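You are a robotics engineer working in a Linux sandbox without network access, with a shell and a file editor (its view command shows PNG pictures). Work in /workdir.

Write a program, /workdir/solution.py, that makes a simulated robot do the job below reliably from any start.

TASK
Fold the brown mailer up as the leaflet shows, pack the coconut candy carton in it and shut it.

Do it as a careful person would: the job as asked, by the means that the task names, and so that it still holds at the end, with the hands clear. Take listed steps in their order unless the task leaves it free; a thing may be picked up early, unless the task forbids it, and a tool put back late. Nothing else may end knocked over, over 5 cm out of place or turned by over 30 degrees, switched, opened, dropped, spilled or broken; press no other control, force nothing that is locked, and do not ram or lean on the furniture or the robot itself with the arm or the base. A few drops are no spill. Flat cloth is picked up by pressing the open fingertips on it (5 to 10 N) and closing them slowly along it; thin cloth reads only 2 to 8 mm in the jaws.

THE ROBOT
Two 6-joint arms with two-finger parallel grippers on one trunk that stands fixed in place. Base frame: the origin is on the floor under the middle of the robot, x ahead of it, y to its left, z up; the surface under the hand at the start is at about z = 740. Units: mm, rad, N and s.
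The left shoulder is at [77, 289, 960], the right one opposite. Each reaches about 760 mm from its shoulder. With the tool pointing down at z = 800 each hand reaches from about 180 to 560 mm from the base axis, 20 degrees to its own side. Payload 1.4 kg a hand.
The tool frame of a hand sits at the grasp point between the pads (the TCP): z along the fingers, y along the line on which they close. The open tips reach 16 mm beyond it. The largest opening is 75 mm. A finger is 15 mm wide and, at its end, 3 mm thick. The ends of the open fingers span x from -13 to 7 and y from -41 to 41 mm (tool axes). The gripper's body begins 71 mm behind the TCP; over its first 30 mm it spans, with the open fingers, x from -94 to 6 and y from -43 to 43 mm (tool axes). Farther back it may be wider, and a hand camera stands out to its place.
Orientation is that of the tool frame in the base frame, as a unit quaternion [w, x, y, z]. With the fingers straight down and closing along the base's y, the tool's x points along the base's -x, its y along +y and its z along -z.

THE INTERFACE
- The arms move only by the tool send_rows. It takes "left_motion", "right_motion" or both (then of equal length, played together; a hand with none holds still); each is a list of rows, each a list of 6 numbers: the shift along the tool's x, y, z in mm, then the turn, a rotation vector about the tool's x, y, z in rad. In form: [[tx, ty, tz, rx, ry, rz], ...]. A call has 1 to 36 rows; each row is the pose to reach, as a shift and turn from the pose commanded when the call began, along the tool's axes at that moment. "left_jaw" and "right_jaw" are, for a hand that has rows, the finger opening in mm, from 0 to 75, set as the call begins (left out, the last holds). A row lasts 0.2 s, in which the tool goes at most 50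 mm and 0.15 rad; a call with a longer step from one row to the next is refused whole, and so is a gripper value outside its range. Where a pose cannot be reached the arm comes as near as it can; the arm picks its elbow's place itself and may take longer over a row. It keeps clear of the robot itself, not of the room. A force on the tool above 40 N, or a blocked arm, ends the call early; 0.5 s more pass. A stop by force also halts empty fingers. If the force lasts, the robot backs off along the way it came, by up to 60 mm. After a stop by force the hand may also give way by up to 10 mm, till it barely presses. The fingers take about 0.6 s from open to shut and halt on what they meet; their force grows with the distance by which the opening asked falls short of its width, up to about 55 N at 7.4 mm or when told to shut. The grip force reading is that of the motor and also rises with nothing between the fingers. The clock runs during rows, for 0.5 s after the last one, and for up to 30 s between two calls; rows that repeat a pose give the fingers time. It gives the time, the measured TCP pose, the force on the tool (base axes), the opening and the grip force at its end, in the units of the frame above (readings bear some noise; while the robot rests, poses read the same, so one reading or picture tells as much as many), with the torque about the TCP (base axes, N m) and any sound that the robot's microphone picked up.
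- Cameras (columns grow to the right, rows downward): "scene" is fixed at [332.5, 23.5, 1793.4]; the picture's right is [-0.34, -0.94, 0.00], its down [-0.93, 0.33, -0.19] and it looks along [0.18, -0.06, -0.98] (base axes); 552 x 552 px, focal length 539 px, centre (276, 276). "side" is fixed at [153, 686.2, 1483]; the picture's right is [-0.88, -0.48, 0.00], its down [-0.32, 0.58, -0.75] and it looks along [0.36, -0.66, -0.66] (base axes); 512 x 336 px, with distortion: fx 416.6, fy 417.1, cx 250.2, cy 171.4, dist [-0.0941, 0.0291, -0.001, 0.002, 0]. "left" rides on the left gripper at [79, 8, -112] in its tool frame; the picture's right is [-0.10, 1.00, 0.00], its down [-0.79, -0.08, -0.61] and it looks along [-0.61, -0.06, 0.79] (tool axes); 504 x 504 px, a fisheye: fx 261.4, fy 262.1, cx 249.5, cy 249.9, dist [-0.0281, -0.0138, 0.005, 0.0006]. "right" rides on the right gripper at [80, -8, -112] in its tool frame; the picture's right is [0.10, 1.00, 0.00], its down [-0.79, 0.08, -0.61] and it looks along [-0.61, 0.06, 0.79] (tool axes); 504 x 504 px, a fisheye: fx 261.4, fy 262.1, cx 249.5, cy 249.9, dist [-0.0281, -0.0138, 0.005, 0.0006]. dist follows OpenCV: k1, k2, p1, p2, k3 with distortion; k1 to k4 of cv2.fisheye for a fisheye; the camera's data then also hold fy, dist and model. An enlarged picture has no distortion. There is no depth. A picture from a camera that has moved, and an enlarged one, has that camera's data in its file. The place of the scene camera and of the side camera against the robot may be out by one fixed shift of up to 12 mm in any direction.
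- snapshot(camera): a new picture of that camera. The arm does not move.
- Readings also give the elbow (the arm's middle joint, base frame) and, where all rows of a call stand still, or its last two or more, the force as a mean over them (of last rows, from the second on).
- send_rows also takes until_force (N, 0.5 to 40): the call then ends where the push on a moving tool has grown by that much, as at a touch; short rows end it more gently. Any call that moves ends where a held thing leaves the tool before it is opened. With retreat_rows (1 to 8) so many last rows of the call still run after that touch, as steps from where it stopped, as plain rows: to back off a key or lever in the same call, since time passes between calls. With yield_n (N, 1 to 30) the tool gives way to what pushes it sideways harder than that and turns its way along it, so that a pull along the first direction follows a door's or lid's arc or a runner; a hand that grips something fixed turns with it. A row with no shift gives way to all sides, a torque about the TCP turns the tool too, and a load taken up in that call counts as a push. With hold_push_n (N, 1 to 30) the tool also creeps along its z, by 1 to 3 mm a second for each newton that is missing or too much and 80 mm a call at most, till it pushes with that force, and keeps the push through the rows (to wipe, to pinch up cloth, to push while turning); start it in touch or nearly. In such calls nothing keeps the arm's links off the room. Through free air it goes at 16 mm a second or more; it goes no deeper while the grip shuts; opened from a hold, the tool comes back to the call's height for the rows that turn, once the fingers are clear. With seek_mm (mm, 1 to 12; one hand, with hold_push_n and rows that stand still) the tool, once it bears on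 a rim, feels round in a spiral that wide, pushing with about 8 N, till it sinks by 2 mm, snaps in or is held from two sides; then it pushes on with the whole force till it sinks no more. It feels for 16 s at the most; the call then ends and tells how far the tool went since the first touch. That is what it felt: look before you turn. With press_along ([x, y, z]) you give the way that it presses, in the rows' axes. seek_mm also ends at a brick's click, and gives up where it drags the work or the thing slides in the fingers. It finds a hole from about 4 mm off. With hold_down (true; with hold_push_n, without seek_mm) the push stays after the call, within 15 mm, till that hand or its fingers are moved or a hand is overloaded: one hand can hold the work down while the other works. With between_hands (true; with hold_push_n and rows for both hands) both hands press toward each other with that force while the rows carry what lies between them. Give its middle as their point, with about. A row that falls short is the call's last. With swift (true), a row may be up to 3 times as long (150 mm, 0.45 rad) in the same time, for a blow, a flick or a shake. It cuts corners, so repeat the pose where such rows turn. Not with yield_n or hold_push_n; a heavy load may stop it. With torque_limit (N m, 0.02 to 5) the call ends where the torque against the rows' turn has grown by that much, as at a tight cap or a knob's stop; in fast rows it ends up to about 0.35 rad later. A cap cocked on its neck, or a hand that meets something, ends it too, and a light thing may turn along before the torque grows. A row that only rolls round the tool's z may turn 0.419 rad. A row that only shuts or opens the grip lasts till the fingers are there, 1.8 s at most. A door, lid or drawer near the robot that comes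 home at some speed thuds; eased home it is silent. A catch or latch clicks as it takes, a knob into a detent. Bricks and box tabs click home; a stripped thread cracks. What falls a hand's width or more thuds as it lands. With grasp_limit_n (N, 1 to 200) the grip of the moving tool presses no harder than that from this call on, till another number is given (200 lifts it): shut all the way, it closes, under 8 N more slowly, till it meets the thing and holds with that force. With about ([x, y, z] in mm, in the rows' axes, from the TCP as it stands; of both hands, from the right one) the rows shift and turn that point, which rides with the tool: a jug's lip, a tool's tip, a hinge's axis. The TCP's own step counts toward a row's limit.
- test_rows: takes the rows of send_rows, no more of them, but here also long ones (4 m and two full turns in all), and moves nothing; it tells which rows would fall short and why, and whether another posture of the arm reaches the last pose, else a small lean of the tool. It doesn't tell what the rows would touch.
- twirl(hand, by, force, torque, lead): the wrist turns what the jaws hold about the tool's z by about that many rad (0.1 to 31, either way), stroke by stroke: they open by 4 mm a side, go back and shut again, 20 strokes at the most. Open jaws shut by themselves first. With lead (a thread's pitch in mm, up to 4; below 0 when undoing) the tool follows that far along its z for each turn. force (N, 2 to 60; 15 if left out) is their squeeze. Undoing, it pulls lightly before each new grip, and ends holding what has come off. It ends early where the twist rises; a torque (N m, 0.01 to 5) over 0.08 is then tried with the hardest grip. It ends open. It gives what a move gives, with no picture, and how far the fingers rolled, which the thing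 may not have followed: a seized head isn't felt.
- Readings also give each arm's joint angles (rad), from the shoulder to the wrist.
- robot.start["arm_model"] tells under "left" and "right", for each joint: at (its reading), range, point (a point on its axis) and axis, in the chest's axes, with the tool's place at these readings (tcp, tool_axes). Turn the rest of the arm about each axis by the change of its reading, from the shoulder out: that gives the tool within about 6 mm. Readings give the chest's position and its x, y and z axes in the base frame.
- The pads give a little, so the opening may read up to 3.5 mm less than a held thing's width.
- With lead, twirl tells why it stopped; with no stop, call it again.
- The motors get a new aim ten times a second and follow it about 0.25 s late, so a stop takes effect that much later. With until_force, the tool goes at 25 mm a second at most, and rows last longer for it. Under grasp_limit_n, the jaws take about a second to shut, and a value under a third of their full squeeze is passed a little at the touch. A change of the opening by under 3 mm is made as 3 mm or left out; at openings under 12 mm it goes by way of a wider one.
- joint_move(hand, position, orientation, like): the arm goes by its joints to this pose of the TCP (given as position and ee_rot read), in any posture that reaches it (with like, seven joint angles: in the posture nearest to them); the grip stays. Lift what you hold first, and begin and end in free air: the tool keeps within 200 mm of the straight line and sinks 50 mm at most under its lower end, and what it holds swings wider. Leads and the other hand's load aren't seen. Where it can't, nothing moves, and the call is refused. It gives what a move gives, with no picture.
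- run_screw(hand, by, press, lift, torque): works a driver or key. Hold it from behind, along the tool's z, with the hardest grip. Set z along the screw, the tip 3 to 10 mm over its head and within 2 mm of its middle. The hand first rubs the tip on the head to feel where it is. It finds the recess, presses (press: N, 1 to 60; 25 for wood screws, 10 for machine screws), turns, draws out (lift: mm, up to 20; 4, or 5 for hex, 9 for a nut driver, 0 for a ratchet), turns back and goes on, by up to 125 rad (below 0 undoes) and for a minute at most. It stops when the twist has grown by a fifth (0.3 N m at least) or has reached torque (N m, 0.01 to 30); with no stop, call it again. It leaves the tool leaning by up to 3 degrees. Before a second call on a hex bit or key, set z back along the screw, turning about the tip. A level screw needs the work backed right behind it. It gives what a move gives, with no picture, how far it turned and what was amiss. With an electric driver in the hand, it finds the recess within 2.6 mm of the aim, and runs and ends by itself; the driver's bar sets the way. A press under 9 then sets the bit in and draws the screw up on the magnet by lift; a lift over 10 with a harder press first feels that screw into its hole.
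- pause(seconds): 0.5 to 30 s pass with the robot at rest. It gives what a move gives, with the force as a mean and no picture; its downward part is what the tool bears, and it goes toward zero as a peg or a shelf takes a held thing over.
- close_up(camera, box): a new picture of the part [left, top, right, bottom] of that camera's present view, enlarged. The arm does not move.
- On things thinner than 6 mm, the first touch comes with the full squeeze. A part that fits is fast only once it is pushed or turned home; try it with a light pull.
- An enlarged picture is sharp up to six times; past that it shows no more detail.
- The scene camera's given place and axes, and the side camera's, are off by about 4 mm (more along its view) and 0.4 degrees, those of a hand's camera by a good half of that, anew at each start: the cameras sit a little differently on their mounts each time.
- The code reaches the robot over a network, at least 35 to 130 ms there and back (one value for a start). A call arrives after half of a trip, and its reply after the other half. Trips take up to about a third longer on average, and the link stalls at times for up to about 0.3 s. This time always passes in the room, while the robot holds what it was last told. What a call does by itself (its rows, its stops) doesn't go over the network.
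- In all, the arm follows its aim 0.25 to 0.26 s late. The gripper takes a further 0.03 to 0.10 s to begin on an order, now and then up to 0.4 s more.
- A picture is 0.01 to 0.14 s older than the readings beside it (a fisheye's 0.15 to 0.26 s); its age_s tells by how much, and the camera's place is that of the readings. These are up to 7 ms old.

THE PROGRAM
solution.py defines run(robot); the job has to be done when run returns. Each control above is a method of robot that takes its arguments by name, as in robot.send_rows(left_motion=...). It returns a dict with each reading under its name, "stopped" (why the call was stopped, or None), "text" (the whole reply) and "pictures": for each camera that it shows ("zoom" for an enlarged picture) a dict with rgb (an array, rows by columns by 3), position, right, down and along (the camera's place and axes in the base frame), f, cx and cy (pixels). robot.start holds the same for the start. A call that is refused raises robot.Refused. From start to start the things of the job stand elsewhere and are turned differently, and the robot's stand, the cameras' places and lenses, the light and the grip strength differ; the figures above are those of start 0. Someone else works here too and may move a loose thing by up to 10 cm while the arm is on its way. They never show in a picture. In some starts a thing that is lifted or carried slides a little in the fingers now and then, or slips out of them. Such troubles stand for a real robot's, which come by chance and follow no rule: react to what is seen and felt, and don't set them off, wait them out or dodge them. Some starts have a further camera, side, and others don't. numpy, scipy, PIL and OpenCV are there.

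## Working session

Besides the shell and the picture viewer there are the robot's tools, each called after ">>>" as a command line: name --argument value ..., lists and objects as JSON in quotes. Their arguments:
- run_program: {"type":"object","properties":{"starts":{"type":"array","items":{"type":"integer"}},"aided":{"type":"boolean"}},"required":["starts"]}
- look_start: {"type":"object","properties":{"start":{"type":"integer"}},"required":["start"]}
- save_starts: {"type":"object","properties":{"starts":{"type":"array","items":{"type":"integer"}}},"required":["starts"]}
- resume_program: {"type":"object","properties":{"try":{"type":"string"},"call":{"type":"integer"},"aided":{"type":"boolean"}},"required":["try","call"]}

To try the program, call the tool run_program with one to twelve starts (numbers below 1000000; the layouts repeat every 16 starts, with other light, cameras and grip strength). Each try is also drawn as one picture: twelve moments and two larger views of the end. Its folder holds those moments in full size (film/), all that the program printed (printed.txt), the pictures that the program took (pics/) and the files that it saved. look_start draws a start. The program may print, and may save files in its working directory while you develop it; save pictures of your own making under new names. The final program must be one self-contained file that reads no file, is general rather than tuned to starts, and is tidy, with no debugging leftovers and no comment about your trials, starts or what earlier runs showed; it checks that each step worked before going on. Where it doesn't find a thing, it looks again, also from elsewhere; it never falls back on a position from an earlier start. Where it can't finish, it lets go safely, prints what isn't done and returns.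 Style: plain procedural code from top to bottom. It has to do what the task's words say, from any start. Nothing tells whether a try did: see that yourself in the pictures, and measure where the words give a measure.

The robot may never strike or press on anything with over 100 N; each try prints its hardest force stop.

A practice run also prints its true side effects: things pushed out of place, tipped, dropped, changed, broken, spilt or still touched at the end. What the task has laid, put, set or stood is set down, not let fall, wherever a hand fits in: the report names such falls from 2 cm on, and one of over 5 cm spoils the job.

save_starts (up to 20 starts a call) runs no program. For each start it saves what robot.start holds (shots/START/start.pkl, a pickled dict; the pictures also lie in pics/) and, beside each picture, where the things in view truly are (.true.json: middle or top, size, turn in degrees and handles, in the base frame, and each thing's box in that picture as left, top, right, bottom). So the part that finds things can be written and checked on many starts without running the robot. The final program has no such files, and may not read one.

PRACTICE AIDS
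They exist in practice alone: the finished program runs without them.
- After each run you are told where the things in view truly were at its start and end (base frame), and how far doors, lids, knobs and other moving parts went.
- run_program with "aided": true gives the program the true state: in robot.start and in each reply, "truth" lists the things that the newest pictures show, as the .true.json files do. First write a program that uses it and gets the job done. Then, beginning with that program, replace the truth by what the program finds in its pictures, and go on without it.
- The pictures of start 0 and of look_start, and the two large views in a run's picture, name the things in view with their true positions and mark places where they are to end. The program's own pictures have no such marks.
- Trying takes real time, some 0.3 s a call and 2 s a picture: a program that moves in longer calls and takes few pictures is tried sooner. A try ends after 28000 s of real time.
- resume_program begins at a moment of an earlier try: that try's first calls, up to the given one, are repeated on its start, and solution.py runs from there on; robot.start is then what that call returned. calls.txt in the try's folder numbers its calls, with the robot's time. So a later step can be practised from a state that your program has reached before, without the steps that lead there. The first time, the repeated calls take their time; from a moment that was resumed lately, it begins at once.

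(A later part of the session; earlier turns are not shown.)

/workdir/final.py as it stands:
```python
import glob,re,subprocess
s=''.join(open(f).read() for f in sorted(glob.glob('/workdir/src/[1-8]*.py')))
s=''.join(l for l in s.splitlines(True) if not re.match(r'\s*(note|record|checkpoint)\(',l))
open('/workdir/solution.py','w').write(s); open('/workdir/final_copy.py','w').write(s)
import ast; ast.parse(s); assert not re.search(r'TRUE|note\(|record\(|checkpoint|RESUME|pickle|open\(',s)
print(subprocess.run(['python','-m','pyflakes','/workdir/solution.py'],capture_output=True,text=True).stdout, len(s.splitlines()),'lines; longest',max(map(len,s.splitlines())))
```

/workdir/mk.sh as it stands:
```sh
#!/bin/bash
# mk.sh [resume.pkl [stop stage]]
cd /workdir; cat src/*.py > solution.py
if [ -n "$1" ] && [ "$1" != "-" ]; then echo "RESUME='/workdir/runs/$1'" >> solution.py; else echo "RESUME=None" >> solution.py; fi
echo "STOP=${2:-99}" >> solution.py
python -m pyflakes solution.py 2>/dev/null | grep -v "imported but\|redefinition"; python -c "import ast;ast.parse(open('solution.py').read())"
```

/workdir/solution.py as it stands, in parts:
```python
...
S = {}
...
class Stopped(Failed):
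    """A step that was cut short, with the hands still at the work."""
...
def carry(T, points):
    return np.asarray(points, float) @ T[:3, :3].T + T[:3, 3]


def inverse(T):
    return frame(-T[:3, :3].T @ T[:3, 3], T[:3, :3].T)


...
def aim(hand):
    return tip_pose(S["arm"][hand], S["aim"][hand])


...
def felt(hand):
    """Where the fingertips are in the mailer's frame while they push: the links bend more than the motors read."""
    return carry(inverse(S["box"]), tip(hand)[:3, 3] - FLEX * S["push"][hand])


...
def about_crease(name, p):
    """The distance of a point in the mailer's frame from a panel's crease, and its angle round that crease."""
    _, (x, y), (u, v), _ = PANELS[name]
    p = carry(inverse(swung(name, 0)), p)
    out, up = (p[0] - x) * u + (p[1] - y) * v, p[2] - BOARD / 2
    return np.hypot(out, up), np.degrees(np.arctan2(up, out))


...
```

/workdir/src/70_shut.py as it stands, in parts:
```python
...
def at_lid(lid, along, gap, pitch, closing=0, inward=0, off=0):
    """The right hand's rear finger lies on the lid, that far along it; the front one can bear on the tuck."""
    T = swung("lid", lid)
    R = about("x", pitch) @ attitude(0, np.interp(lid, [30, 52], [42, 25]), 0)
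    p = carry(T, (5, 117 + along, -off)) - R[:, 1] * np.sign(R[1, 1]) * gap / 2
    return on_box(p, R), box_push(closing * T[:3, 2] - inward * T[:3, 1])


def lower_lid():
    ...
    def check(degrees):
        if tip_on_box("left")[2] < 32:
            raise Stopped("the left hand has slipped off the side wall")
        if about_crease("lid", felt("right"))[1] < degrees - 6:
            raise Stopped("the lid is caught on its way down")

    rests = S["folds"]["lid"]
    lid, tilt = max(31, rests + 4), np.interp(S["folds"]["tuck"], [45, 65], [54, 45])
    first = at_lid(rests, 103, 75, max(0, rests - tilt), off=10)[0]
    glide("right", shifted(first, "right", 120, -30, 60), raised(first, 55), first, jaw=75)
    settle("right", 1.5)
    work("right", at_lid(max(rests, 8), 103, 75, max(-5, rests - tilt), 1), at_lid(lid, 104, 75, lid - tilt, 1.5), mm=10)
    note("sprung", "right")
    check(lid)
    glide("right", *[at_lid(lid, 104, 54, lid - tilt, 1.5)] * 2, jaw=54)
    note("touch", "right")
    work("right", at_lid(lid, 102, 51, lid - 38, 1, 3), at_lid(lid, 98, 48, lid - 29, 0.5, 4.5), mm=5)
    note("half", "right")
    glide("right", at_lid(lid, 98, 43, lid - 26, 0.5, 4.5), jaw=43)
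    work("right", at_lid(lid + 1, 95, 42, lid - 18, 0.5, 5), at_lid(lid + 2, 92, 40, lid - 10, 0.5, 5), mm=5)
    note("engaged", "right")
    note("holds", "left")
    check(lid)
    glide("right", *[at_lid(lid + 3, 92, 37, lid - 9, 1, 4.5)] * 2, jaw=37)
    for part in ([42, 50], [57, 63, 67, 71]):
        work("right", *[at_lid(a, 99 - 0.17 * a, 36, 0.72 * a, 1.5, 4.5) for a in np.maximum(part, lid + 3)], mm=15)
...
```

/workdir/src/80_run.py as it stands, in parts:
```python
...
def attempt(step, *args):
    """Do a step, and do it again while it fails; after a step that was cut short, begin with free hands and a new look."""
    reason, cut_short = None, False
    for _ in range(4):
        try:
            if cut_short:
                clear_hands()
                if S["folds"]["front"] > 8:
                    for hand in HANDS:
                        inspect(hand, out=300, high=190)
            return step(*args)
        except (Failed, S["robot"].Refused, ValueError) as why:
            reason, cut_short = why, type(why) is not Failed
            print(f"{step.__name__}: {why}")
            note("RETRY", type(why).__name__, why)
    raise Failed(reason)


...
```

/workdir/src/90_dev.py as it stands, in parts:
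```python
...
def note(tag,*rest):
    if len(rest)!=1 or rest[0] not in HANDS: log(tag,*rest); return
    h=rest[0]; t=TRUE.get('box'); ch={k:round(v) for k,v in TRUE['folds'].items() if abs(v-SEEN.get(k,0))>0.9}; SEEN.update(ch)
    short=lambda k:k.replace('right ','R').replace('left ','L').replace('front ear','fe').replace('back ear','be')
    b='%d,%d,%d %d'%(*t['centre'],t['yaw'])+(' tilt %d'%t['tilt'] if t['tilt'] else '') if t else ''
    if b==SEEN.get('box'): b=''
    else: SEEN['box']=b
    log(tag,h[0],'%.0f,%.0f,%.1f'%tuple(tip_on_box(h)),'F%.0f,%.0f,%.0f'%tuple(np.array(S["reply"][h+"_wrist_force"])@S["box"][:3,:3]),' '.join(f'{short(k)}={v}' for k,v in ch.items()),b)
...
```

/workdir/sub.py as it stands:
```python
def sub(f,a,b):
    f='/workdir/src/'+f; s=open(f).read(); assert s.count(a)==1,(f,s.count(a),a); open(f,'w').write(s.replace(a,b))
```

View /workdir/v/a.png

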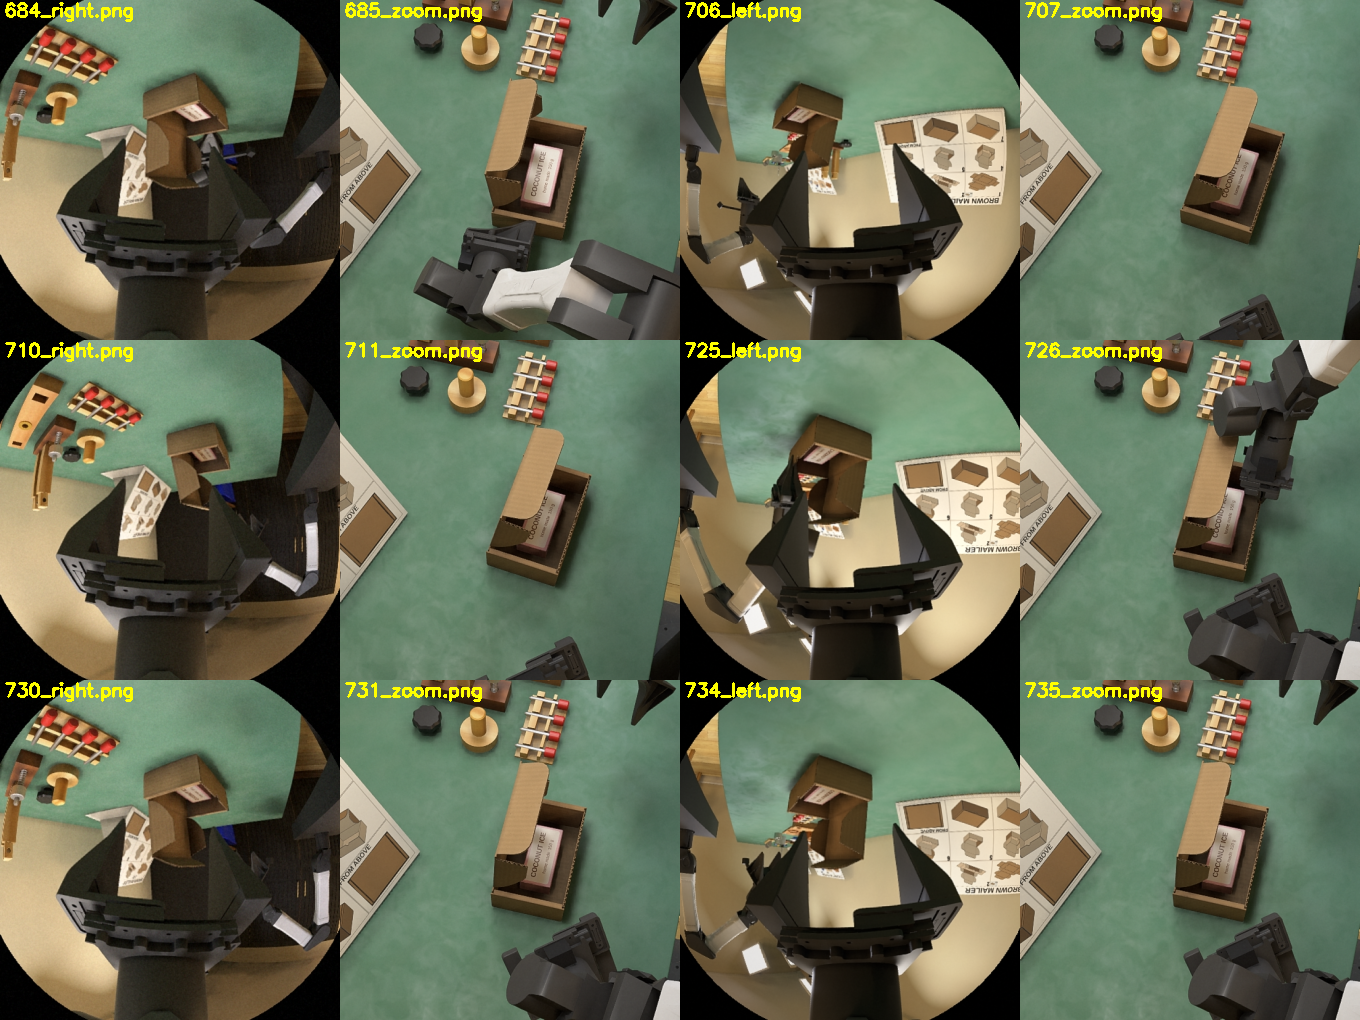

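```bash
cd /workdir; for f in runs/06[0147]_*/log.txt; do echo -n "${f:5:12} "; sed -n '/## 18/,$p' $f | grep "^holds\|RETRY" | cut -c1-42 | awk '{printf "%s %s | ",$3,$4}'; echo; done | grep '|'; sed -n '/## 18/,$p' runs/067_start229/log.txt | cut -c1-150; ./mk.sh
```

```text
060_start110 -93,-9,46.5 F-4,0,18 | -93,-9,45.8 F-1,-0,19 | -95,-8,45.5 F-0,-4,20 | 
061_start112 -93,-11,44.1 F-4,-1,16 | -95,-13,43.5 F-0,2,18 | -95,-7,50.2 F-0,-2,3 | a move | 
061_start113 -93,-9,44.9 F-5,-3,19 | -94,-8,44.5 F-1,2,19 | -94,-8,44.6 F-2,-0,20 | 
061_start114 -90,-7,45.8 F-5,-3,19 | -93,-9,45.4 F-3,1,19 | -93,-8,44.5 F-2,-1,21 | 
061_start117 -90,-8,44.9 F-6,0,18 | -93,-8,44.3 F-1,2,19 | -93,-6,44.4 F-1,-3,20 | 
061_start120 -93,-9,44.1 F-5,2,18 | -94,-8,43.7 F-2,2,18 | -95,-5,50.8 F-0,-2,3 | a move | 
061_start122 -93,-7,44.0 F-4,1,17 | -95,-5,43.3 F-2,-0,20 | -95,-5,42.9 F-1,-1,18 | 
064_start124 -92,-10,43.7 F-3,2,17 | -95,-13,43.7 F-1,2,18 | -96,-12,43.1 F0,-3,20 | 
064_start211 -93,-9,46.1 F-6,-0,19 | -94,-9,45.5 F-1,-1,20 | -95,-7,45.5 F-1,-2,21 | 
064_start212 -92,-8,43.8 F-3,0,17 | -94,-7,42.9 F-1,0,18 | -94,-6,43.4 F-1,-3,20 | 
064_start215 -93,-7,45.4 F-5,1,17 | -94,-6,44.7 F-2,-1,19 | -93,-5,44.8 F-1,-4,20 | 
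064_start217 -95,-9,42.7 F-6,-1,20 | -97,-11,41.9 F-2,3,21 | -96,-12,42.5 F-3,-1,18 | 
064_start219 -92,-9,43.9 F-4,1,17 | -94,-9,43.4 F-1,1,17 | -95,-7,43.3 F-1,0,20 | 
064_start222 -92,-9,45.6 F-6,-2,20 | -94,-10,44.9 F-1,1,19 | -94,-9,44.3 F-2,-2,20 | 
067_start221 -94,-11,44.0 F-5,2,18 | -95,-11,43.4 F-3,1,19 | -96,-11,43.4 F-1,-3,21 | 
067_start226 -94,-7,45.3 F-6,1,18 | -95,-7,45.4 F-2,-2,20 | -95,-6,45.1 F-1,-4,19 | 
067_start229 -93,-8,44.3 F-5,-0,17 | -93,-10,44.2 F-0,-1,19 | -94,-9,43.9 F-2,-2,19 | 
067_start232 -92,-11,46.0 F-5,-1,18 | -93,-10,45.7 F-2,1,19 | -93,-10,45.6 F-1,-4,20 | 
067_start234 -92,-10,45.5 F-5,0,17 | -94,-10,44.2 F-0,2,18 | -95,-9,44.1 F-2,-2,20 | 
## 18 shut_lid ()
look648 0.34 [err -0.4 -1.7 0.6 lid -6/-5] l -215,-70,159.3 F-1,4,0  434,-24,741 -89
look653 0.33 [err 0.1 -1.1 0.4 lid -6/-5] r 214,-76,159.0 F1,4,-0  431,-28,741 -87
look657 0.35 [err -0.3 -1.7 0.3 lid -6/-5 tuck 68/66] l -218,-58,160.2 F-0,4,0  
holds l -93,-8,44.3 F-5,-0,17  
look666 0.31 [err 0.3 -0.1 0.5 lid -5/-5] r 211,-83,158.9 F0,5,0  
== held call 666 t 1032
sprung r 7,-21,161.1 F-0,6,0 back=91 lid=23 
touch r 7,-18,158.9 F0,-6,-1 lid=27 
half r 11,-13,138.6 F-1,5,3 lid=29 tuck=93 
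engaged r 12,-16,121.2 F-1,4,2 lid=37 tuck=114 
holds l -93,-10,44.2 F-0,-1,19  
lid 50 r 12,-28,101.5 F1,-1,4 lid=53 tuck=116 432,-28,741 -86
lid 71 r 12,-36,71.7 F0,-2,5 front=90 lid=74 tuck=115 
rolled r 11,-45,73.3 F1,-2,3 front=89 lid=80 tuck=97 
holds l -94,-9,43.9 F-2,-2,19  
pressed r 15,-62,54.1 F1,-2,16 lid=92 tuck=88 
look687 0.36 [err -0.0 -1.3 0.4 lid 92/92 tuck 91/88] r 212,-85,160.0 F1,4,1  433,-28,741 -86
look691 0.37 [err -0.4 -1.8 0.3 lid 93/92 tuck 93/88] l -220,-54,160.4 F-1,4,1  
== s18 call 691 t 1074
END {'name': 'coconut candy carton', 'centre': [429.0, -32.0, 759.0], 'size': [110.0, 52.0, 32.0], 'yaw': -86.0, 'tilt': 0, 'foot_top_z': [743.0, 775.
```

>>> run_program --starts '[303,314]' --aided true

```text
start 303: the program ran to its end; ended at 1047 s after 724 calls; force stops 0; side effects: none; picture: runs/069_start303/film.png
truly, at the start (base frame, mm): brown mailer middle [438.0, 109.0, 741.0], turned -49.0 degrees; coconut candy carton middle [363.0, -82.0, 756.0], turned -100.0 degrees; brown mailer inside top [441.0, 111.0, 743.0], turned -49.0 degrees; brown mailer left front ear middle [297.0, 140.0, 741.0], turned to -0.0 degrees (shut 90.0, open 0.0); brown mailer front wall middle [371.0, 52.0, 741.0], turned to 0.0 degrees (shut 90.0, open 0.0); brown mailer left outer wall middle [358.0, 202.0, 741.0], turned to -0.0 degrees (shut 90.0, open 0.0); brown mailer left wall top middle [337.0, 226.0, 741.0], turned to 0.0 degrees (shut 90.0, open 0.0); brown mailer left inner wall middle [316.0, 250.0, 741.0], turned to 0.0 degrees (shut 90.0, open 0.0); brown mailer right front ear middle [448.0, -36.0, 741.0], turned to -0.0 degrees (shut 90.0, open 0.0); brown mailer left back ear middle [428.0, 253.0, 741.0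], turned to 0.0 degrees (shut 90.0, open 0.0); brown mailer back wall middle [505.0, 166.0, 741.0], turned to -0.0 degrees (shut 90.0, open 0.0); brown mailer right outer wall middle [518.0, 16.0, 741.0], turned to -0.0 degrees (shut 90.0, open 0.0); brown mailer right wall top middle [539.0, -9.0, 741.0], turned to 0.0 degrees (shut 90.0, open 0.0); cross pin middle [511.0, -246.0, 754.0], turned -90.0 degrees; brown mailer left lid wing middle [504.0, 302.0, 741.0], turned to 0.0 degrees (shut 90.0, open 0.0); brown mailer right inner wall middle [560.0, -33.0, 741.0], turned to 0.0 degrees (shut 90.0, open 0.0)
truly, at the end (base frame, mm): brown mailer middle [455.0, -29.0, 741.0], turned -87.0 degrees; coconut candy carton middle [454.0, -32.0, 759.0], turned -87.0 degrees; cross pin middle [511.0, -354.0, 754.0], turned -90.0 degrees; cross pin middle [511.0, -318.0, 754.0], turned -90.0 degrees; cross pin middle [511.0, -282.0, 754.0], turned -90.0 degrees; pin rest middle [510.0, -300.0, 749.0], turned -90.0 degrees; cross pin middle [511.0, -246.0, 754.0], turned -90.0 degrees; brown mailer right wall top middle [459.0, -119.0, 800.0], turned to 89.2 degrees (shut 90.0, open 0.0); press spindle middle [615.0, -345.0, 788.0], turned 0.0 degrees; brown mailer right outer wall middle [459.0, -123.0, 771.0], turned to 89.5 degrees (shut 90.0, open 0.0); brown mailer right inner wall middle [459.0, -116.0, 771.0], turned to 90.1 degrees (shut 90.0, open 0.0); brown mailer right lid wing middle [459.0, -108.0, 776.0], turned to 98.9 degrees (shut 90.0, open 0.0); cross beam middle [615.0, -430.0, 756.0], turned 0.0 degrees; brown mailer right back ear middle [492.0, -118.0, 769.0], turned to 89.5 degrees (shut 90.0, open 0.0); pine upright middle [670.0, -345.0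, 831.0], turned -90.0 degrees; wooden plunger middle [620.0, -255.0, 775.0], turned 0.0 degrees
truly, parts that move: brown mailer left front ear turns from 90 (shut) to 0 (open) degrees: -0 at the start, -14.6 to 154 on the way, 89.5 at the end; brown mailer front wall turns from 90 (shut) to 0 (open) degrees: 0 at the start, 0 to 141.8 on the way, 89.3 at the end; brown mailer left outer wall turns from 90 (shut) to 0 (open) degrees: -0 at the start, -0 to 90.5 on the way, 89.5 at the end; brown mailer left wall top turns from 90 (shut) to 0 (open) degrees: 0 at the start, 0 to 98.6 on the way, 92.8 at the end; brown mailer left inner wall turns from 90 (shut) to 0 (open) degrees: 0 at the start, 0 to 100.6 on the way, 86.5 at the end; brown mailer right front ear turns from 90 (shut) to 0 (open) degrees: -0 at the start, -14.6 to 155.1 on the way, 89.5 at the end; brown mailer left back ear turns from 90 (shut) to 0 (open) degrees: 0 at the start, -19.7 to 149.2 on the way, 89.5 at the end; brown mailer back wall turns from 90 (shut) to 0 (open) degrees: -0 at the start, -0.3 to 143.4 on the way, 90.8 at the end
shut_lid: the lid is caught on its way down
done: the mailer is folded, packed and shut

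start 314: the program ran to its end; ended at 1051 s after 683 calls; force stops 0; side effects: none; picture: runs/069_start314/film.png
truly, at the start (base frame, mm): brown mailer middle [442.0, 178.0, 741.0], turned -78.0 degrees; coconut candy carton middle [654.0, -92.0, 756.0], turned 102.0 degrees; brown mailer inside top [446.0, 179.0, 743.0], turned -78.0 degrees; brown mailer front wall middle [356.0, 160.0, 741.0], turned to 0.0 degrees (shut 90.0, open 0.0); brown mailer left front ear middle [334.0, 274.0, 741.0], turned to -0.0 degrees (shut 90.0, open 0.0); brown mailer left outer wall middle [418.0, 298.0, 741.0], turned to -0.0 degrees (shut 90.0, open 0.0); brown mailer left wall top middle [411.0, 329.0, 741.0], turned to 0.0 degrees (shut 90.0, open 0.0); brown mailer right front ear middle [381.0, 47.0, 741.0], turned to -0.0 degrees (shut 90.0, open 0.0); brown mailer left inner wall middle [405.0, 361.0, 741.0], turned to 0.0 degrees (shut 90.0, open 0.0); brown mailer back wall middle [529.0, 196.0, 741.0], turned to -0.0 degrees (shut 90.0, open 0.0); brown mailer left back ear middle [504.0, 309.0, 741.0], turned to 0.0 degrees (shut 90.0, open 0.0); brown mailer right outer wall middle [467.0, 58.0, 741.0], turned to -0.0 degrees (shut 90.0, open 0.0); brown mailer right wall top middle [474.0, 26.0, 741.0], turned to 0.0 degrees (shut 90.0, open 0.0); brown mailer right back ear middle [551.0, 82.0, 741.0], turned to 0.0 degrees (shut 90.0, open 0.0); brown mailer right inner wall middle [480.0, -5.0, 741.0], turned to 0.0 degrees (shut 90.0, open 0.0); brown mailer lid middle [613.0, 213.0, 741.0], turned to -0.0 degrees (shut 90.0, open 0.0)
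truly, at the end (base frame, mm): brown mailer middle [438.0, -37.0, 741.0], turned -90.0 degrees; coconut candy carton middle [439.0, -42.0, 759.0], turned 89.0 degrees; cross pin middle [561.0, -304.0, 754.0], turned -90.0 degrees; brown mailer right wall top middle [438.0, -127.0, 800.0], turned to 88.1 degrees (shut 90.0, open 0.0); brown mailer right front ear middle [405.0, -127.0, 769.0], turned to 89.5 degrees (shut 90.0, open 0.0); cross pin middle [561.0, -268.0, 754.0], turned -90.0 degrees; brown mailer right outer wall middle [438.0, -130.0, 771.0], turned to 89.5 degrees (shut 90.0, open 0.0); brown mailer right inner wall middle [438.0, -123.0, 771.0], turned to 91.2 degrees (shut 90.0, open 0.0); brown mailer right lid wing middle [439.0, -116.0, 776.0], turned to 99.1 degrees (shut 90.0, open 0.0); cross pin middle [561.0, -232.0, 754.0], turned -90.0 degrees; brown mailer right back ear middle [471.0, -127.0, 769.0], turned to 89.5 degrees (shut 90.0, open 0.0); pin rest middle [560.0, -250.0, 749.0], turned -90.0 degrees; cross pin middle [561.0, -196.0, 754.0], turned -90.0 degrees; brown mailer left wall top middle [438.0, 53.0, 799.0], turned to 92.7 degrees (shut 90.0, open 0.0); brown mailer left front ear middle [405.0, 53.0, 769.0], turned to 89.5 degrees (shut 90.0, open 0.0); brown mailer left outer wall middle [438.0, 57.0, 771.0], turned to 89.5 degrees (shut 90.0, open 0.0)
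truly, parts that move: brown mailer front wall turns from 90 (shut) to 0 (open) degrees: 0 at the start, 0 to 146.7 on the way, 89.3 at the end; brown mailer left front ear turns from 90 (shut) to 0 (open) degrees: -0 at the start, -27.9 to 158.1 on the way, 89.5 at the end; brown mailer left outer wall turns from 90 (shut) to 0 (open) degrees: -0 at the start, -0 to 90.5 on the way, 89.5 at the end; brown mailer left wall top turns from 90 (shut) to 0 (open) degrees: 0 at the start, 0 to 98.7 on the way, 92.7 at the end; brown mailer right front ear turns from 90 (shut) to 0 (open) degrees: -0 at the start, -27.9 to 157.8 on the way, 89.5 at the end; brown mailer left inner wall turns from 90 (shut) to 0 (open) degrees: 0 at the start, 0 to 105.7 on the way, 86.6 at the end; brown mailer back wall turns from 90 (shut) to 0 (open) degrees: -0 at the start, -0.4 to 143.2 on the way, 90.8 at the end; brown mailer left back ear turns from 90 (shut) to 0 (open) degrees: 0 at the start, -19.1 to 151.2 on the way, 89.5 at the end
done: the mailer is folded, packed and shut
```

```bash
cd /workdir; cp final_068.py solution.py; sed -n '/## 18/,$p' runs/069_start303/log.txt | cut -c1-150; sed -n '/## 11/,/## 12/p' runs/069_start314/log.txt | cut -c1-150; grep -h "^sprung" runs/06[147]_*/log.txt | cut -c1-60 | tr '\n' ';'; echo; grep -h "^tilted\|^under" runs/06[79]_*/log.txt | cut -c1-70 | tail -24
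```

```text
## 18 shut_lid ()
look635 0.39 [err -0.8 -1.2 -0.4 lid -7/-6 Lwing 105/99] l -215,-72,159.5 F-2,-0,3  452,-27,741 -88
look640 0.34 [err -0.5 0.7 0.3 lid -8/-8] r 217,-71,159.5 F0,4,-0 lid=-8 
look644 0.37 [err -1.4 -0.4 -0.1 lid -8/-8 tuck 70/67 Lwing 105/99] l -216,-71,157.4 F1,-3,-0  
holds l -95,-7,43.0 F-5,-2,17  
look653 0.33 [err -0.4 -1.0 -0.1 lid -8/-8] r 215,-74,158.5 F0,-3,-1  
== held call 653 t 942
sprung r 5,-38,168.0 F1,4,4 back=91 lid=30 
touch r 3,-38,161.4 F2,-8,2 lid=27 tuck=95 
half r 4,-26,152.0 F-0,1,9 back=90 lid=22 tuck=116 
engaged r 2,-6,146.8 F1,1,7 back=88 lid=13 
holds l -97,-7,41.8 F-2,-1,20  
lid 50 r -1,-6,136.9 F2,-3,11 lid=16 
RETRY Stopped the lid is caught on its way down
look678 0.34 [err -0.5 2.0 0.3 lid 8/8 Rwing 95/99] l -302,-69,188.5 F-1,-0,2 back=90 lid=8 tuck=68 454,-29,741 -87
look682 0.34 [err -0.2 1.9 0.2 lid 8/8 tuck 74/68] r 297,-80,189.0 F-2,-2,-1  
look686 0.36 [err -0.3 1.5 0.1 lid 8/8 tuck 68/68 Rwing 82/99] l -218,-62,161.5 F-1,-1,2  
holds l -93,-10,44.2 F-6,1,19  
look695 0.34 [err 0.2 0.9 0.1 lid 8/8 tuck 73/68 Rwing 105/99] r 213,-77,158.3 F4,5,0  
== held call 695 t 999
sprung r 5,-26,162.6 F1,2,2 back=91 lid=25 
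touch r 4,-22,159.1 F2,-7,0 lid=30 
half r 11,-16,135.4 F-1,5,2 lid=31 tuck=90 
engaged r 13,-21,115.3 F-1,3,2 lid=43 tuck=109 
holds l -94,-9,43.6 F-2,2,18  
  restart stopped in row 2 (right hand): the held thing left the tool; the commanded pose is now the measured one
lid 50 r 12,-32,94.5 F-0,0,4 lid=56 tuck=116 
lid 71 r 15,-37,67.8 F1,-3,7 lid=74 
rolled r 13,-49,70.8 F1,-3,2 front=89 lid=80 tuck=97 
holds l -94,-8,43.4 F-2,-2,20  
pressed r 15,-64,52.3 F0,-1,16 lid=91 tuck=88 455,-29,741 -87
look718 0.36 [err 0.2 -0.4 0.1 lid 93/92 tuck 87/88 Rwing 105/99] r 214,-78,158.5 F-0,-0,-1  
look723 0.38 [err -0.7 -0.4 -0.0 lid 93/92 tuck 87/88 Lwing 109/99 Rwing 105/99] l -218,-64,157.1 F1,-2,-1  
== s18 call 723 t 1043
END {'name': 'coconut candy carton', 'centre': [454.0, -32.0, 759.0], 'size': [110.0, 52.0, 32.0], 'yaw': -87.0, 'tilt': 0, 'foot_top_z': [743.0, 775.
## 11 stand_side ('right',)
look399 0.27 [err 1.0 -0.2 -0.3 back 70/68] r 216,-66,158.3 F0,4,1 front=87 Rfe=79 441,-5,741 -90
grip 2.3 l -47,-58,29.4 F-1,-4,0 front=90 441,-4,742 -90
look412 0.28 [err 0.5 -0.7 0.9 back 69/69 Louter 53/48] r 213,-67,158.1 F1,4,1 front=89 411,35,742 -91
look416 0.30 [err 2.1 -1.0 0.7 back 69/69 Rfe 83/79 Rbe 90/88 Router 3/0] r 214,-69,157.2 F-1,3,-1  411,36,742 -91
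tilted l -53,-61,39.7 F2,4,-2 front=88 407,41,754 -90 tilt 7
under r 194,-1,13.7 F2,1,0 front=90 back=69 Router=10 Rtop=5 Rinner=4 412,38,742 -90
held r 81,2,102.1 F3,-5,0 front=89 Rfe=90 Router=90 Rtop=7 Rbe=91 Rinner=6 
look431 0.28 [err 2.0 -1.1 0.2 back 70/69 Rfe 82/90 Router 51/49] r 214,-67,159.6 F1,5,2 Router=49 Rtop=1 Rbe=88 Rinner=1 
== s11 call 431 t 704
## 12 lock_side ('right',)
sprung r 9,-21,154.5 F-2,9,-0 back=91 lid=25 ;sprung r 9,-21,152.6 F-0,9,1 back=91 lid=26 ;sprung r 7,-23,160.0 F-2,10,1 lid=25 back=91 ;sprung r 9,-24,158.5 F-1,9,1 back=91 lid=26 ;sprung r 7,-21,161.5 F-0,8,2 back=91 lid=23 ;sprung r 6,-23,156.2 F-0,6,-0 back=91 lid=26 ;sprung r 7,-21,156.2 F-2,9,1 back=91 lid=25 ;sprung r 9,-22,156.5 F-2,8,1 back=91 lid=25 ;sprung r 6,-23,156.2 F-2,8,2 lid=26 back=91 ;sprung r 8,-23,157.1 F-1,8,-0 back=91 lid=24 ;sprung r 5,-21,162.4 F-1,7,2 back=91 lid=23 ;sprung r 7,-20,157.9 F-1,7,0 back=91 lid=24 ;sprung r 7,-22,159.8 F-2,10,1 back=91 lid=24 ;sprung r 9,-20,156.5 F-2,8,1 back=91 lid=24 ;sprung r 7,-22,155.9 F-1,9,-0 lid=26 back=91 ;sprung r 7,-21,161.1 F-0,6,0 back=91 lid=23 ;sprung r 7,-21,156.1 F-1,9,0 back=91 lid=25 ;sprung r 7,-22,158.3 F-1,9,1 back=91 lid=25 ;
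tilted r 54,-62,37.4 F-2,3,-3 Router=5 435,-2,752 -90 tilt 6
under l -196,3,12.1 F-2,4,-4 front=90 Louter=9 Ltop=4 Linner=4 Router=
tilted l -53,-54,39.7 F2,5,-2 front=87 439,10,756 -89 tilt 8
under r 196,2,13.1 F2,3,-3 front=90 Router=9 Rtop=5 Rinner=4 440,8,742
tilted r 49,-57,39.5 F-2,4,-2 Rtop=1 Rinner=1 Router=6 front=88 432,5,
under l -196,2,14.3 F-2,4,-4 Louter=10 Ltop=5 Router=1 Linner=5 front=
tilted l -50,-58,37.1 F3,4,-2  431,9,753 -89 tilt 7
under r 196,2,13.8 F3,3,-3 Rtop=5 Rinner=4 Router=10 431,6,742 -89
tilted r 54,-60,37.5 F-3,4,-2 Router=5 440,-13,754 -91 tilt 6
under l -196,2,12.5 F-3,4,-4 front=90 Louter=9 Ltop=4 Linner=4 Router=
tilted l -52,-52,39.4 F2,4,-1 front=87 441,-1,755 -90 tilt 7
under r 195,3,15.7 F3,4,-4 front=90 Router=10 Rtop=5 Rinner=4 442,-4,7
tilted r 50,-59,38.4 F-2,5,-2 Router=5 Rtop=1 438,-9,754 -91 tilt 7
under l -194,1,13.0 F-3,4,-4 Louter=10 Ltop=5 Linner=4 Router=1 441,-7
tilted l -52,-58,37.8 F3,4,-2  438,2,752 -90 tilt 6
under r 197,3,14.7 F3,4,-4 Router=10 Rtop=5 Rinner=4 442,-2,742 -90
tilted r 53,-58,35.1 F-3,5,-1 Router=6 450,1,752 -89 tilt 6
under l -196,1,13.2 F-3,3,-5 Louter=9 Ltop=4 Linner=4 Router=1 453,4,7
tilted l -52,-61,38.5 F2,4,-2  418,54,752 -88 tilt 6
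under r 194,3,15.3 F3,1,-0 front=90 Router=10 Rtop=5 Rinner=5 420,51,7
tilted r 54,-58,36.5 F-3,5,-1 Router=5 Rtop=1 438,-6,754 -91 tilt 6
under l -196,3,12.9 F-2,4,-4 Louter=10 Ltop=5 Linner=4 Router=1 441,-4
tilted l -53,-61,39.7 F2,4,-2 front=88 407,41,754 -90 tilt 7
under r 194,-1,13.7 F2,1,0 front=90 back=69 Router=10 Rtop=5 Rinner=4 
```

```bash
cd /workdir; python - <<'E'
from sub import sub
sub('70_shut.py','max(0, rests - tilt), off=10)[0]','max(0, rests - tilt), off=np.interp(rests, [-5, 8], [14, 11]))[0]')
sub('70_shut.py','''    note("sprung", "right")
    check(lid)
''','''    note("sprung", "right")
    meant = carry(inverse(S["box"]), aim("right")[:3, 3])
    if about_crease("lid", felt("right"))[0] > about_crease("lid", meant)[0] + 7:
        raise Stopped("the rear finger is not behind the lid")
    check(lid)
''')
sub('80_run.py','print(f"{step.__name__}: {why}")','print("setback:", why)')
E
python - <<'E'
from dry2 import *
import re
S['folds'].update(back=90,lid=-5); S['box']=np.eye(4)
for tuck in (52,58,66,75):
    tilt=np.interp(tuck,[45,65],[54,45]); print(tuck,about_crease('lid',at_lid(31,104,75,31-tilt)[0][:3,3]))
r=[]
for f in sorted(glob.glob('/workdir/runs/06[1479]_*/log.txt')):
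    for l in open(f):
        if l.startswith('sprung'): r.append(round(about_crease('lid',np.array(eval(l.split()[2]),float))[0]))
print(r)
E
python dry2.py | sed -n '/shut_lid/,$p'; python final.py; diff final_068.py solution.py
```

```text
52 (np.float64(134.91604651506574), np.float64(40.46045731167695))
58 (np.float64(134.01349029160417), np.float64(41.1077503353828))
66 (np.float64(132.8923751777038), np.float64(41.8504607279117))
75 (np.float64(132.8923751777038), np.float64(41.8504607279117))
[124, 123, 130, 129, 130, 127, 126, 126, 127, 127, 130, 126, 129, 125, 126, 129, 125, 128, 146, 134, 129]
## shut_lid [] 228
## step_aside ['left', 'right'] 252
 1971 lines; longest 157
1833c1833
<     first = at_lid(rests, 103, 75, max(0, rests - tilt), off=10)[0]
---
>     first = at_lid(rests, 103, 75, max(0, rests - tilt), off=np.interp(rests, [-5, 8], [14, 11]))[0]
1836a1837,1839
>     meant = carry(inverse(S["box"]), aim("right")[:3, 3])
>     if about_crease("lid", felt("right"))[0] > about_crease("lid", meant)[0] + 7:
>         raise Stopped("the rear finger is not behind the lid")
1919c1922
<             print(f"{step.__name__}: {why}")
---
>             print("setback:", why)
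```

>>> run_program --starts '[320,322,323,325,329,333,335,342,346,348]'

```text
start 320: the program ran to its end; ended at 1001 s after 673 calls; force stops 0; side effects: none; picture: runs/070_start320/film.png
truly, at the start (base frame, mm): brown mailer middle [446.0, 54.0, 741.0], turned -34.0 degrees; coconut candy carton middle [342.0, -154.0, 756.0], turned 0.0 degrees; brown mailer inside top [448.0, 58.0, 743.0], turned -34.0 degrees; brown mailer left outer wall middle [344.0, 123.0, 741.0], turned to -0.0 degrees (shut 90.0, open 0.0); brown mailer left wall top middle [317.0, 141.0, 741.0], turned to 0.0 degrees (shut 90.0, open 0.0); brown mailer left inner wall middle [291.0, 158.0, 741.0], turned to 0.0 degrees (shut 90.0, open 0.0); brown mailer left front ear middle [301.0, 47.0, 741.0], turned to -0.0 degrees (shut 90.0, open 0.0); brown mailer left back ear middle [398.0, 191.0, 741.0], turned to 0.0 degrees (shut 90.0, open 0.0); brown mailer front wall middle [397.0, -18.0, 741.0], turned to 0.0 degrees (shut 90.0, open 0.0); brown mailer right front ear middle [494.0, -82.0, 741.0], turned to -0.0 degrees (shut 90.0, open 0.0); brown mailer back wall middle [495.0, 128.0, 741.0], turned to -0.0 degrees (shut 90.0, open 0.0); brown mailer left lid wing middle [458.0, 258.0, 741.0], turned to 0.0 degrees (shut 90.0, open 0.0); brown mailer lid middle [543.0, 199.0, 741.0], turned to -0.0 degrees (shut 90.0, open 0.0); cross pin middle [561.0, -346.0, 754.0], turned -90.0 degrees; brown mailer right outer wall middle [548.0, -14.0, 741.0], turned to -0.0 degrees (shut 90.0, open 0.0); cross pin middle [561.0, -382.0, 754.0], turned -90.0 degrees
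truly, at the end (base frame, mm): brown mailer middle [437.0, -39.0, 741.0], turned -90.0 degrees; coconut candy carton middle [436.0, -41.0, 759.0], turned 89.0 degrees; brown mailer inside top [441.0, -39.0, 743.0], turned -90.0 degrees; cross pin middle [561.0, -382.0, 754.0], turned -90.0 degrees; cross pin middle [561.0, -418.0, 754.0], turned -90.0 degrees; cross pin middle [561.0, -346.0, 754.0], turned -90.0 degrees; cross pin middle [561.0, -454.0, 754.0], turned -90.0 degrees; brown mailer right wall top middle [437.0, -129.0, 799.0], turned to 93.6 degrees (shut 90.0, open 0.0); brown mailer right front ear middle [404.0, -129.0, 769.0], turned to 89.5 degrees (shut 90.0, open 0.0); brown mailer right outer wall middle [437.0, -132.0, 771.0], turned to 89.5 degrees (shut 90.0, open 0.0); pin rest middle [560.0, -400.0, 749.0], turned -90.0 degrees; brown mailer right inner wall middle [437.0, -125.0, 771.0], turned to 85.7 degrees (shut 90.0, open 0.0); brown mailer right lid wing middle [437.0, -117.0, 776.0], turned to 99.3 degrees (shut 90.0, open 0.0); brown mailer right back ear middle [470.0, -129.0, 769.0], turned to 89.5 degrees (shut 90.0, open 0.0); brown mailer front wall middle [378.0, -38.0, 770.0], turned to 89.3 degrees (shut 90.0, open 0.0); brown mailer tuck flap middle [381.0, -38.0, 769.0], turned to 88.0 degrees (shut 90.0, open 0.0)
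truly, parts that move: brown mailer left outer wall turns from 90 (shut) to 0 (open) degrees: -0 at the start, -0 to 90.4 on the way, 89.5 at the end; brown mailer left wall top turns from 90 (shut) to 0 (open) degrees: 0 at the start, 0 to 98.5 on the way, 93.9 at the end; brown mailer left inner wall turns from 90 (shut) to 0 (open) degrees: 0 at the start, 0 to 97.7 on the way, 85.3 at the end; brown mailer left front ear turns from 90 (shut) to 0 (open) degrees: -0 at the start, -27.9 to 157.9 on the way, 89.5 at the end; brown mailer left back ear turns from 90 (shut) to 0 (open) degrees: 0 at the start, -22 to 151.4 on the way, 89.5 at the end; brown mailer front wall turns from 90 (shut) to 0 (open) degrees: 0 at the start, 0 to 146.8 on the way, 89.3 at the end; brown mailer right front ear turns from 90 (shut) to 0 (open) degrees: -0 at the start, -27.9 to 160.1 on the way, 89.5 at the end; brown mailer back wall turns from 90 (shut) to 0 (open) degrees: -0 at the start, -0.4 to 144.2 on the way, 91.3 at the end
done: the mailer is folded, packed and shut

start 322: the program ran to its end; ended at 1065 s after 692 calls; force stops 0; side effects: none; picture: runs/070_start322/film.png
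truly, at the start (base frame, mm): brown mailer middle [447.0, 73.0, 741.0], turned -14.0 degrees; coconut candy carton middle [507.0, -212.0, 756.0], turned -21.0 degrees; brown mailer inside top [447.0, 77.0, 743.0], turned -14.0 degrees; cross pin middle [611.0, -454.0, 754.0], turned -90.0 degrees; brown mailer left lid wing middle [388.0, 268.0, 741.0], turned to 0.0 degrees (shut 90.0, open 0.0); cross pin middle [611.0, -418.0, 754.0], turned -90.0 degrees; brown mailer tuck flap middle [508.0, 323.0, 741.0], turned to -0.0 degrees (shut 90.0, open 0.0); cross pin middle [611.0, -382.0, 754.0], turned -90.0 degrees; pin rest middle [610.0, -400.0, 749.0], turned -90.0 degrees; cross pin middle [611.0, -346.0, 754.0], turned -90.0 degrees; brown mailer lid middle [488.0, 243.0, 741.0], turned to -0.0 degrees (shut 90.0, open 0.0); brown mailer left back ear middle [354.0, 185.0, 741.0], turned to 0.0 degrees (shut 90.0, open 0.0); press spindle middle [715.0, -445.0, 788.0], turned 0.0 degrees; cross beam middle [715.0, -530.0, 756.0], turned 0.0 degrees; brown mailer back wall middle [468.0, 159.0, 741.0], turned to -0.0 degrees (shut 90.0, open 0.0)
truly, at the end (base frame, mm): brown mailer middle [451.0, -19.0, 741.0], turned -87.0 degrees; coconut candy carton middle [447.0, -24.0, 759.0], turned 93.0 degrees; brown mailer right wall top middle [456.0, -109.0, 800.0], turned to 89.5 degrees (shut 90.0, open 0.0); cross pin middle [611.0, -382.0, 754.0], turned -90.0 degrees; cross pin middle [611.0, -418.0, 754.0], turned -90.0 degrees; cross pin middle [611.0, -346.0, 754.0], turned -90.0 degrees; cross pin middle [611.0, -454.0, 754.0], turned -90.0 degrees; brown mailer right outer wall middle [456.0, -112.0, 771.0], turned to 89.5 degrees (shut 90.0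, open 0.0); brown mailer right inner wall middle [456.0, -105.0, 771.0], turned to 89.8 degrees (shut 90.0, open 0.0); brown mailer right lid wing middle [456.0, -97.0, 776.0], turned to 99.4 degrees (shut 90.0, open 0.0); pin rest middle [610.0, -400.0, 749.0], turned -90.0 degrees; brown mailer right back ear middle [488.0, -107.0, 769.0], turned to 89.5 degrees (shut 90.0, open 0.0); brown mailer left wall top middle [446.0, 71.0, 799.0], turned to 93.6 degrees (shut 90.0, open 0.0); brown mailer left front ear middle [412.0, 69.0, 769.0], turned to 89.5 degrees (shut 90.0, open 0.0); brown mailer left outer wall middle [445.0, 74.0, 771.0], turned to 89.5 degrees (shut 90.0, open 0.0); brown mailer front wall middle [391.0, -22.0, 770.0], turned to 89.4 degrees (shut 90.0, open 0.0)
truly, parts that move: brown mailer left lid wing turns from 90 (shut) to 0 (open) degrees: 0 at the start, -0.1 to 172 on the way, 99.3 at the end; brown mailer tuck flap turns from 90 (shut) to 0 (open) degrees: -0 at the start, -0 to 116.3 on the way, 88 at the end; brown mailer lid turns from 90 (shut) to 0 (open) degrees: -0 at the start, -36 to 91.5 on the way, 91.5 at the end; brown mailer left back ear turns from 90 (shut) to 0 (open) degrees: 0 at the start, -25.6 to 151.3 on the way, 89.5 at the end; brown mailer back wall turns from 90 (shut) to 0 (open) degrees: -0 at the start, -0.4 to 145.6 on the way, 91.1 at the end; brown mailer left inner wall turns from 90 (shut) to 0 (open) degrees: -0 at the start, -0 to 100.2 on the way, 85.7 at the end; brown mailer left wall top turns from 90 (shut) to 0 (open) degrees: -0 at the start, -0 to 98.4 on the way, 93.6 at the end; brown mailer left outer wall turns from 90 (shut) to 0 (open) degrees: -0 at the start, -0 to 90.5 on the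 way, 89.5 at the end
setback: the left side wall would not come up
done: the mailer is folded, packed and shut

start 323: the program ran to its end; ended at 1090 s after 714 calls; force stops 0; side effects: none; picture: runs/070_start323/film.png
truly, at the start (base frame, mm): brown mailer middle [446.0, 87.0, 741.0], turned -94.0 degrees; coconut candy carton middle [486.0, -180.0, 756.0], turned -126.0 degrees; brown mailer inside top [450.0, 87.0, 743.0], turned -94.0 degrees; brown mailer left front ear middle [367.0, 208.0, 741.0], turned to -0.0 degrees (shut 90.0, open 0.0); brown mailer front wall middle [358.0, 93.0, 741.0], turned to 0.0 degrees (shut 90.0, open 0.0); brown mailer left outer wall middle [454.0, 209.0, 741.0], turned to -0.0 degrees (shut 90.0, open 0.0); brown mailer left wall top middle [456.0, 241.0, 741.0], turned to 0.0 degrees (shut 90.0, open 0.0); brown mailer left inner wall middle [458.0, 273.0, 741.0], turned to 0.0 degrees (shut 90.0, open 0.0); brown mailer right front ear middle [352.0, -23.0, 741.0], turned to -0.0 degrees (shut 90.0, open 0.0); brown mailer left back ear middle [540.0, 197.0, 741.0], turned to 0.0 degrees (shut 90.0, open 0.0); brown mailer back wall middle [534.0, 81.0, 741.0], turned to -0.0 degrees (shut 90.0, open 0.0); brown mailer right outer wall middle [438.0, -35.0, 741.0], turned to -0.0 degrees (shut 90.0, open 0.0); brown mailer right wall top middle [436.0, -68.0, 741.0], turned to 0.0 degrees (shut 90.0, open 0.0); brown mailer right back ear middle [525.0, -35.0, 741.0], turned to 0.0 degrees (shut 90.0, open 0.0); brown mailer right inner wall middle [433.0, -99.0, 741.0], turned to 0.0 degrees (shut 90.0, open 0.0); brown mailer left lid wing middle [628.0, 178.0, 741.0], turned to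 0.0 degrees (shut 90.0, open 0.0)
truly, at the end (base frame, mm): brown mailer middle [436.0, -27.0, 741.0], turned -89.0 degrees; coconut candy carton middle [434.0, -32.0, 759.0], turned -90.0 degrees; brown mailer inside top [440.0, -27.0, 743.0], turned -89.0 degrees; brown mailer right wall top middle [437.0, -117.0, 799.0], turned to 94.0 degrees (shut 90.0, open 0.0); brown mailer right front ear middle [404.0, -117.0, 769.0], turned to 89.5 degrees (shut 90.0, open 0.0); brown mailer right outer wall middle [437.0, -120.0, 771.0], turned to 89.5 degrees (shut 90.0, open 0.0); brown mailer right inner wall middle [437.0, -113.0, 771.0], turned to 85.3 degrees (shut 90.0, open 0.0); brown mailer right lid wing middle [437.0, -105.0, 776.0], turned to 99.5 degrees (shut 90.0, open 0.0); cross pin middle [611.0, -382.0, 754.0], turned -90.0 degrees; cross pin middle [611.0, -418.0, 754.0], turned -90.0 degrees; cross pin middle [611.0, -346.0, 754.0], turned -90.0 degrees; cross pin middle [611.0, -454.0, 754.0], turned -90.0 degrees; pin rest middle [610.0, -400.0, 749.0], turned -90.0 degrees; brown mailer left wall top middle [434.0, 63.0, 799.0], turned to 93.6 degrees (shut 90.0, open 0.0); brown mailer left front ear middle [401.0, 63.0, 769.0], turned to 89.5 degrees (shut 90.0, open 0.0); brown mailer left outer wall middle [434.0, 67.0, 771.0], turned to 89.5 degrees (shut 90.0, open 0.0)
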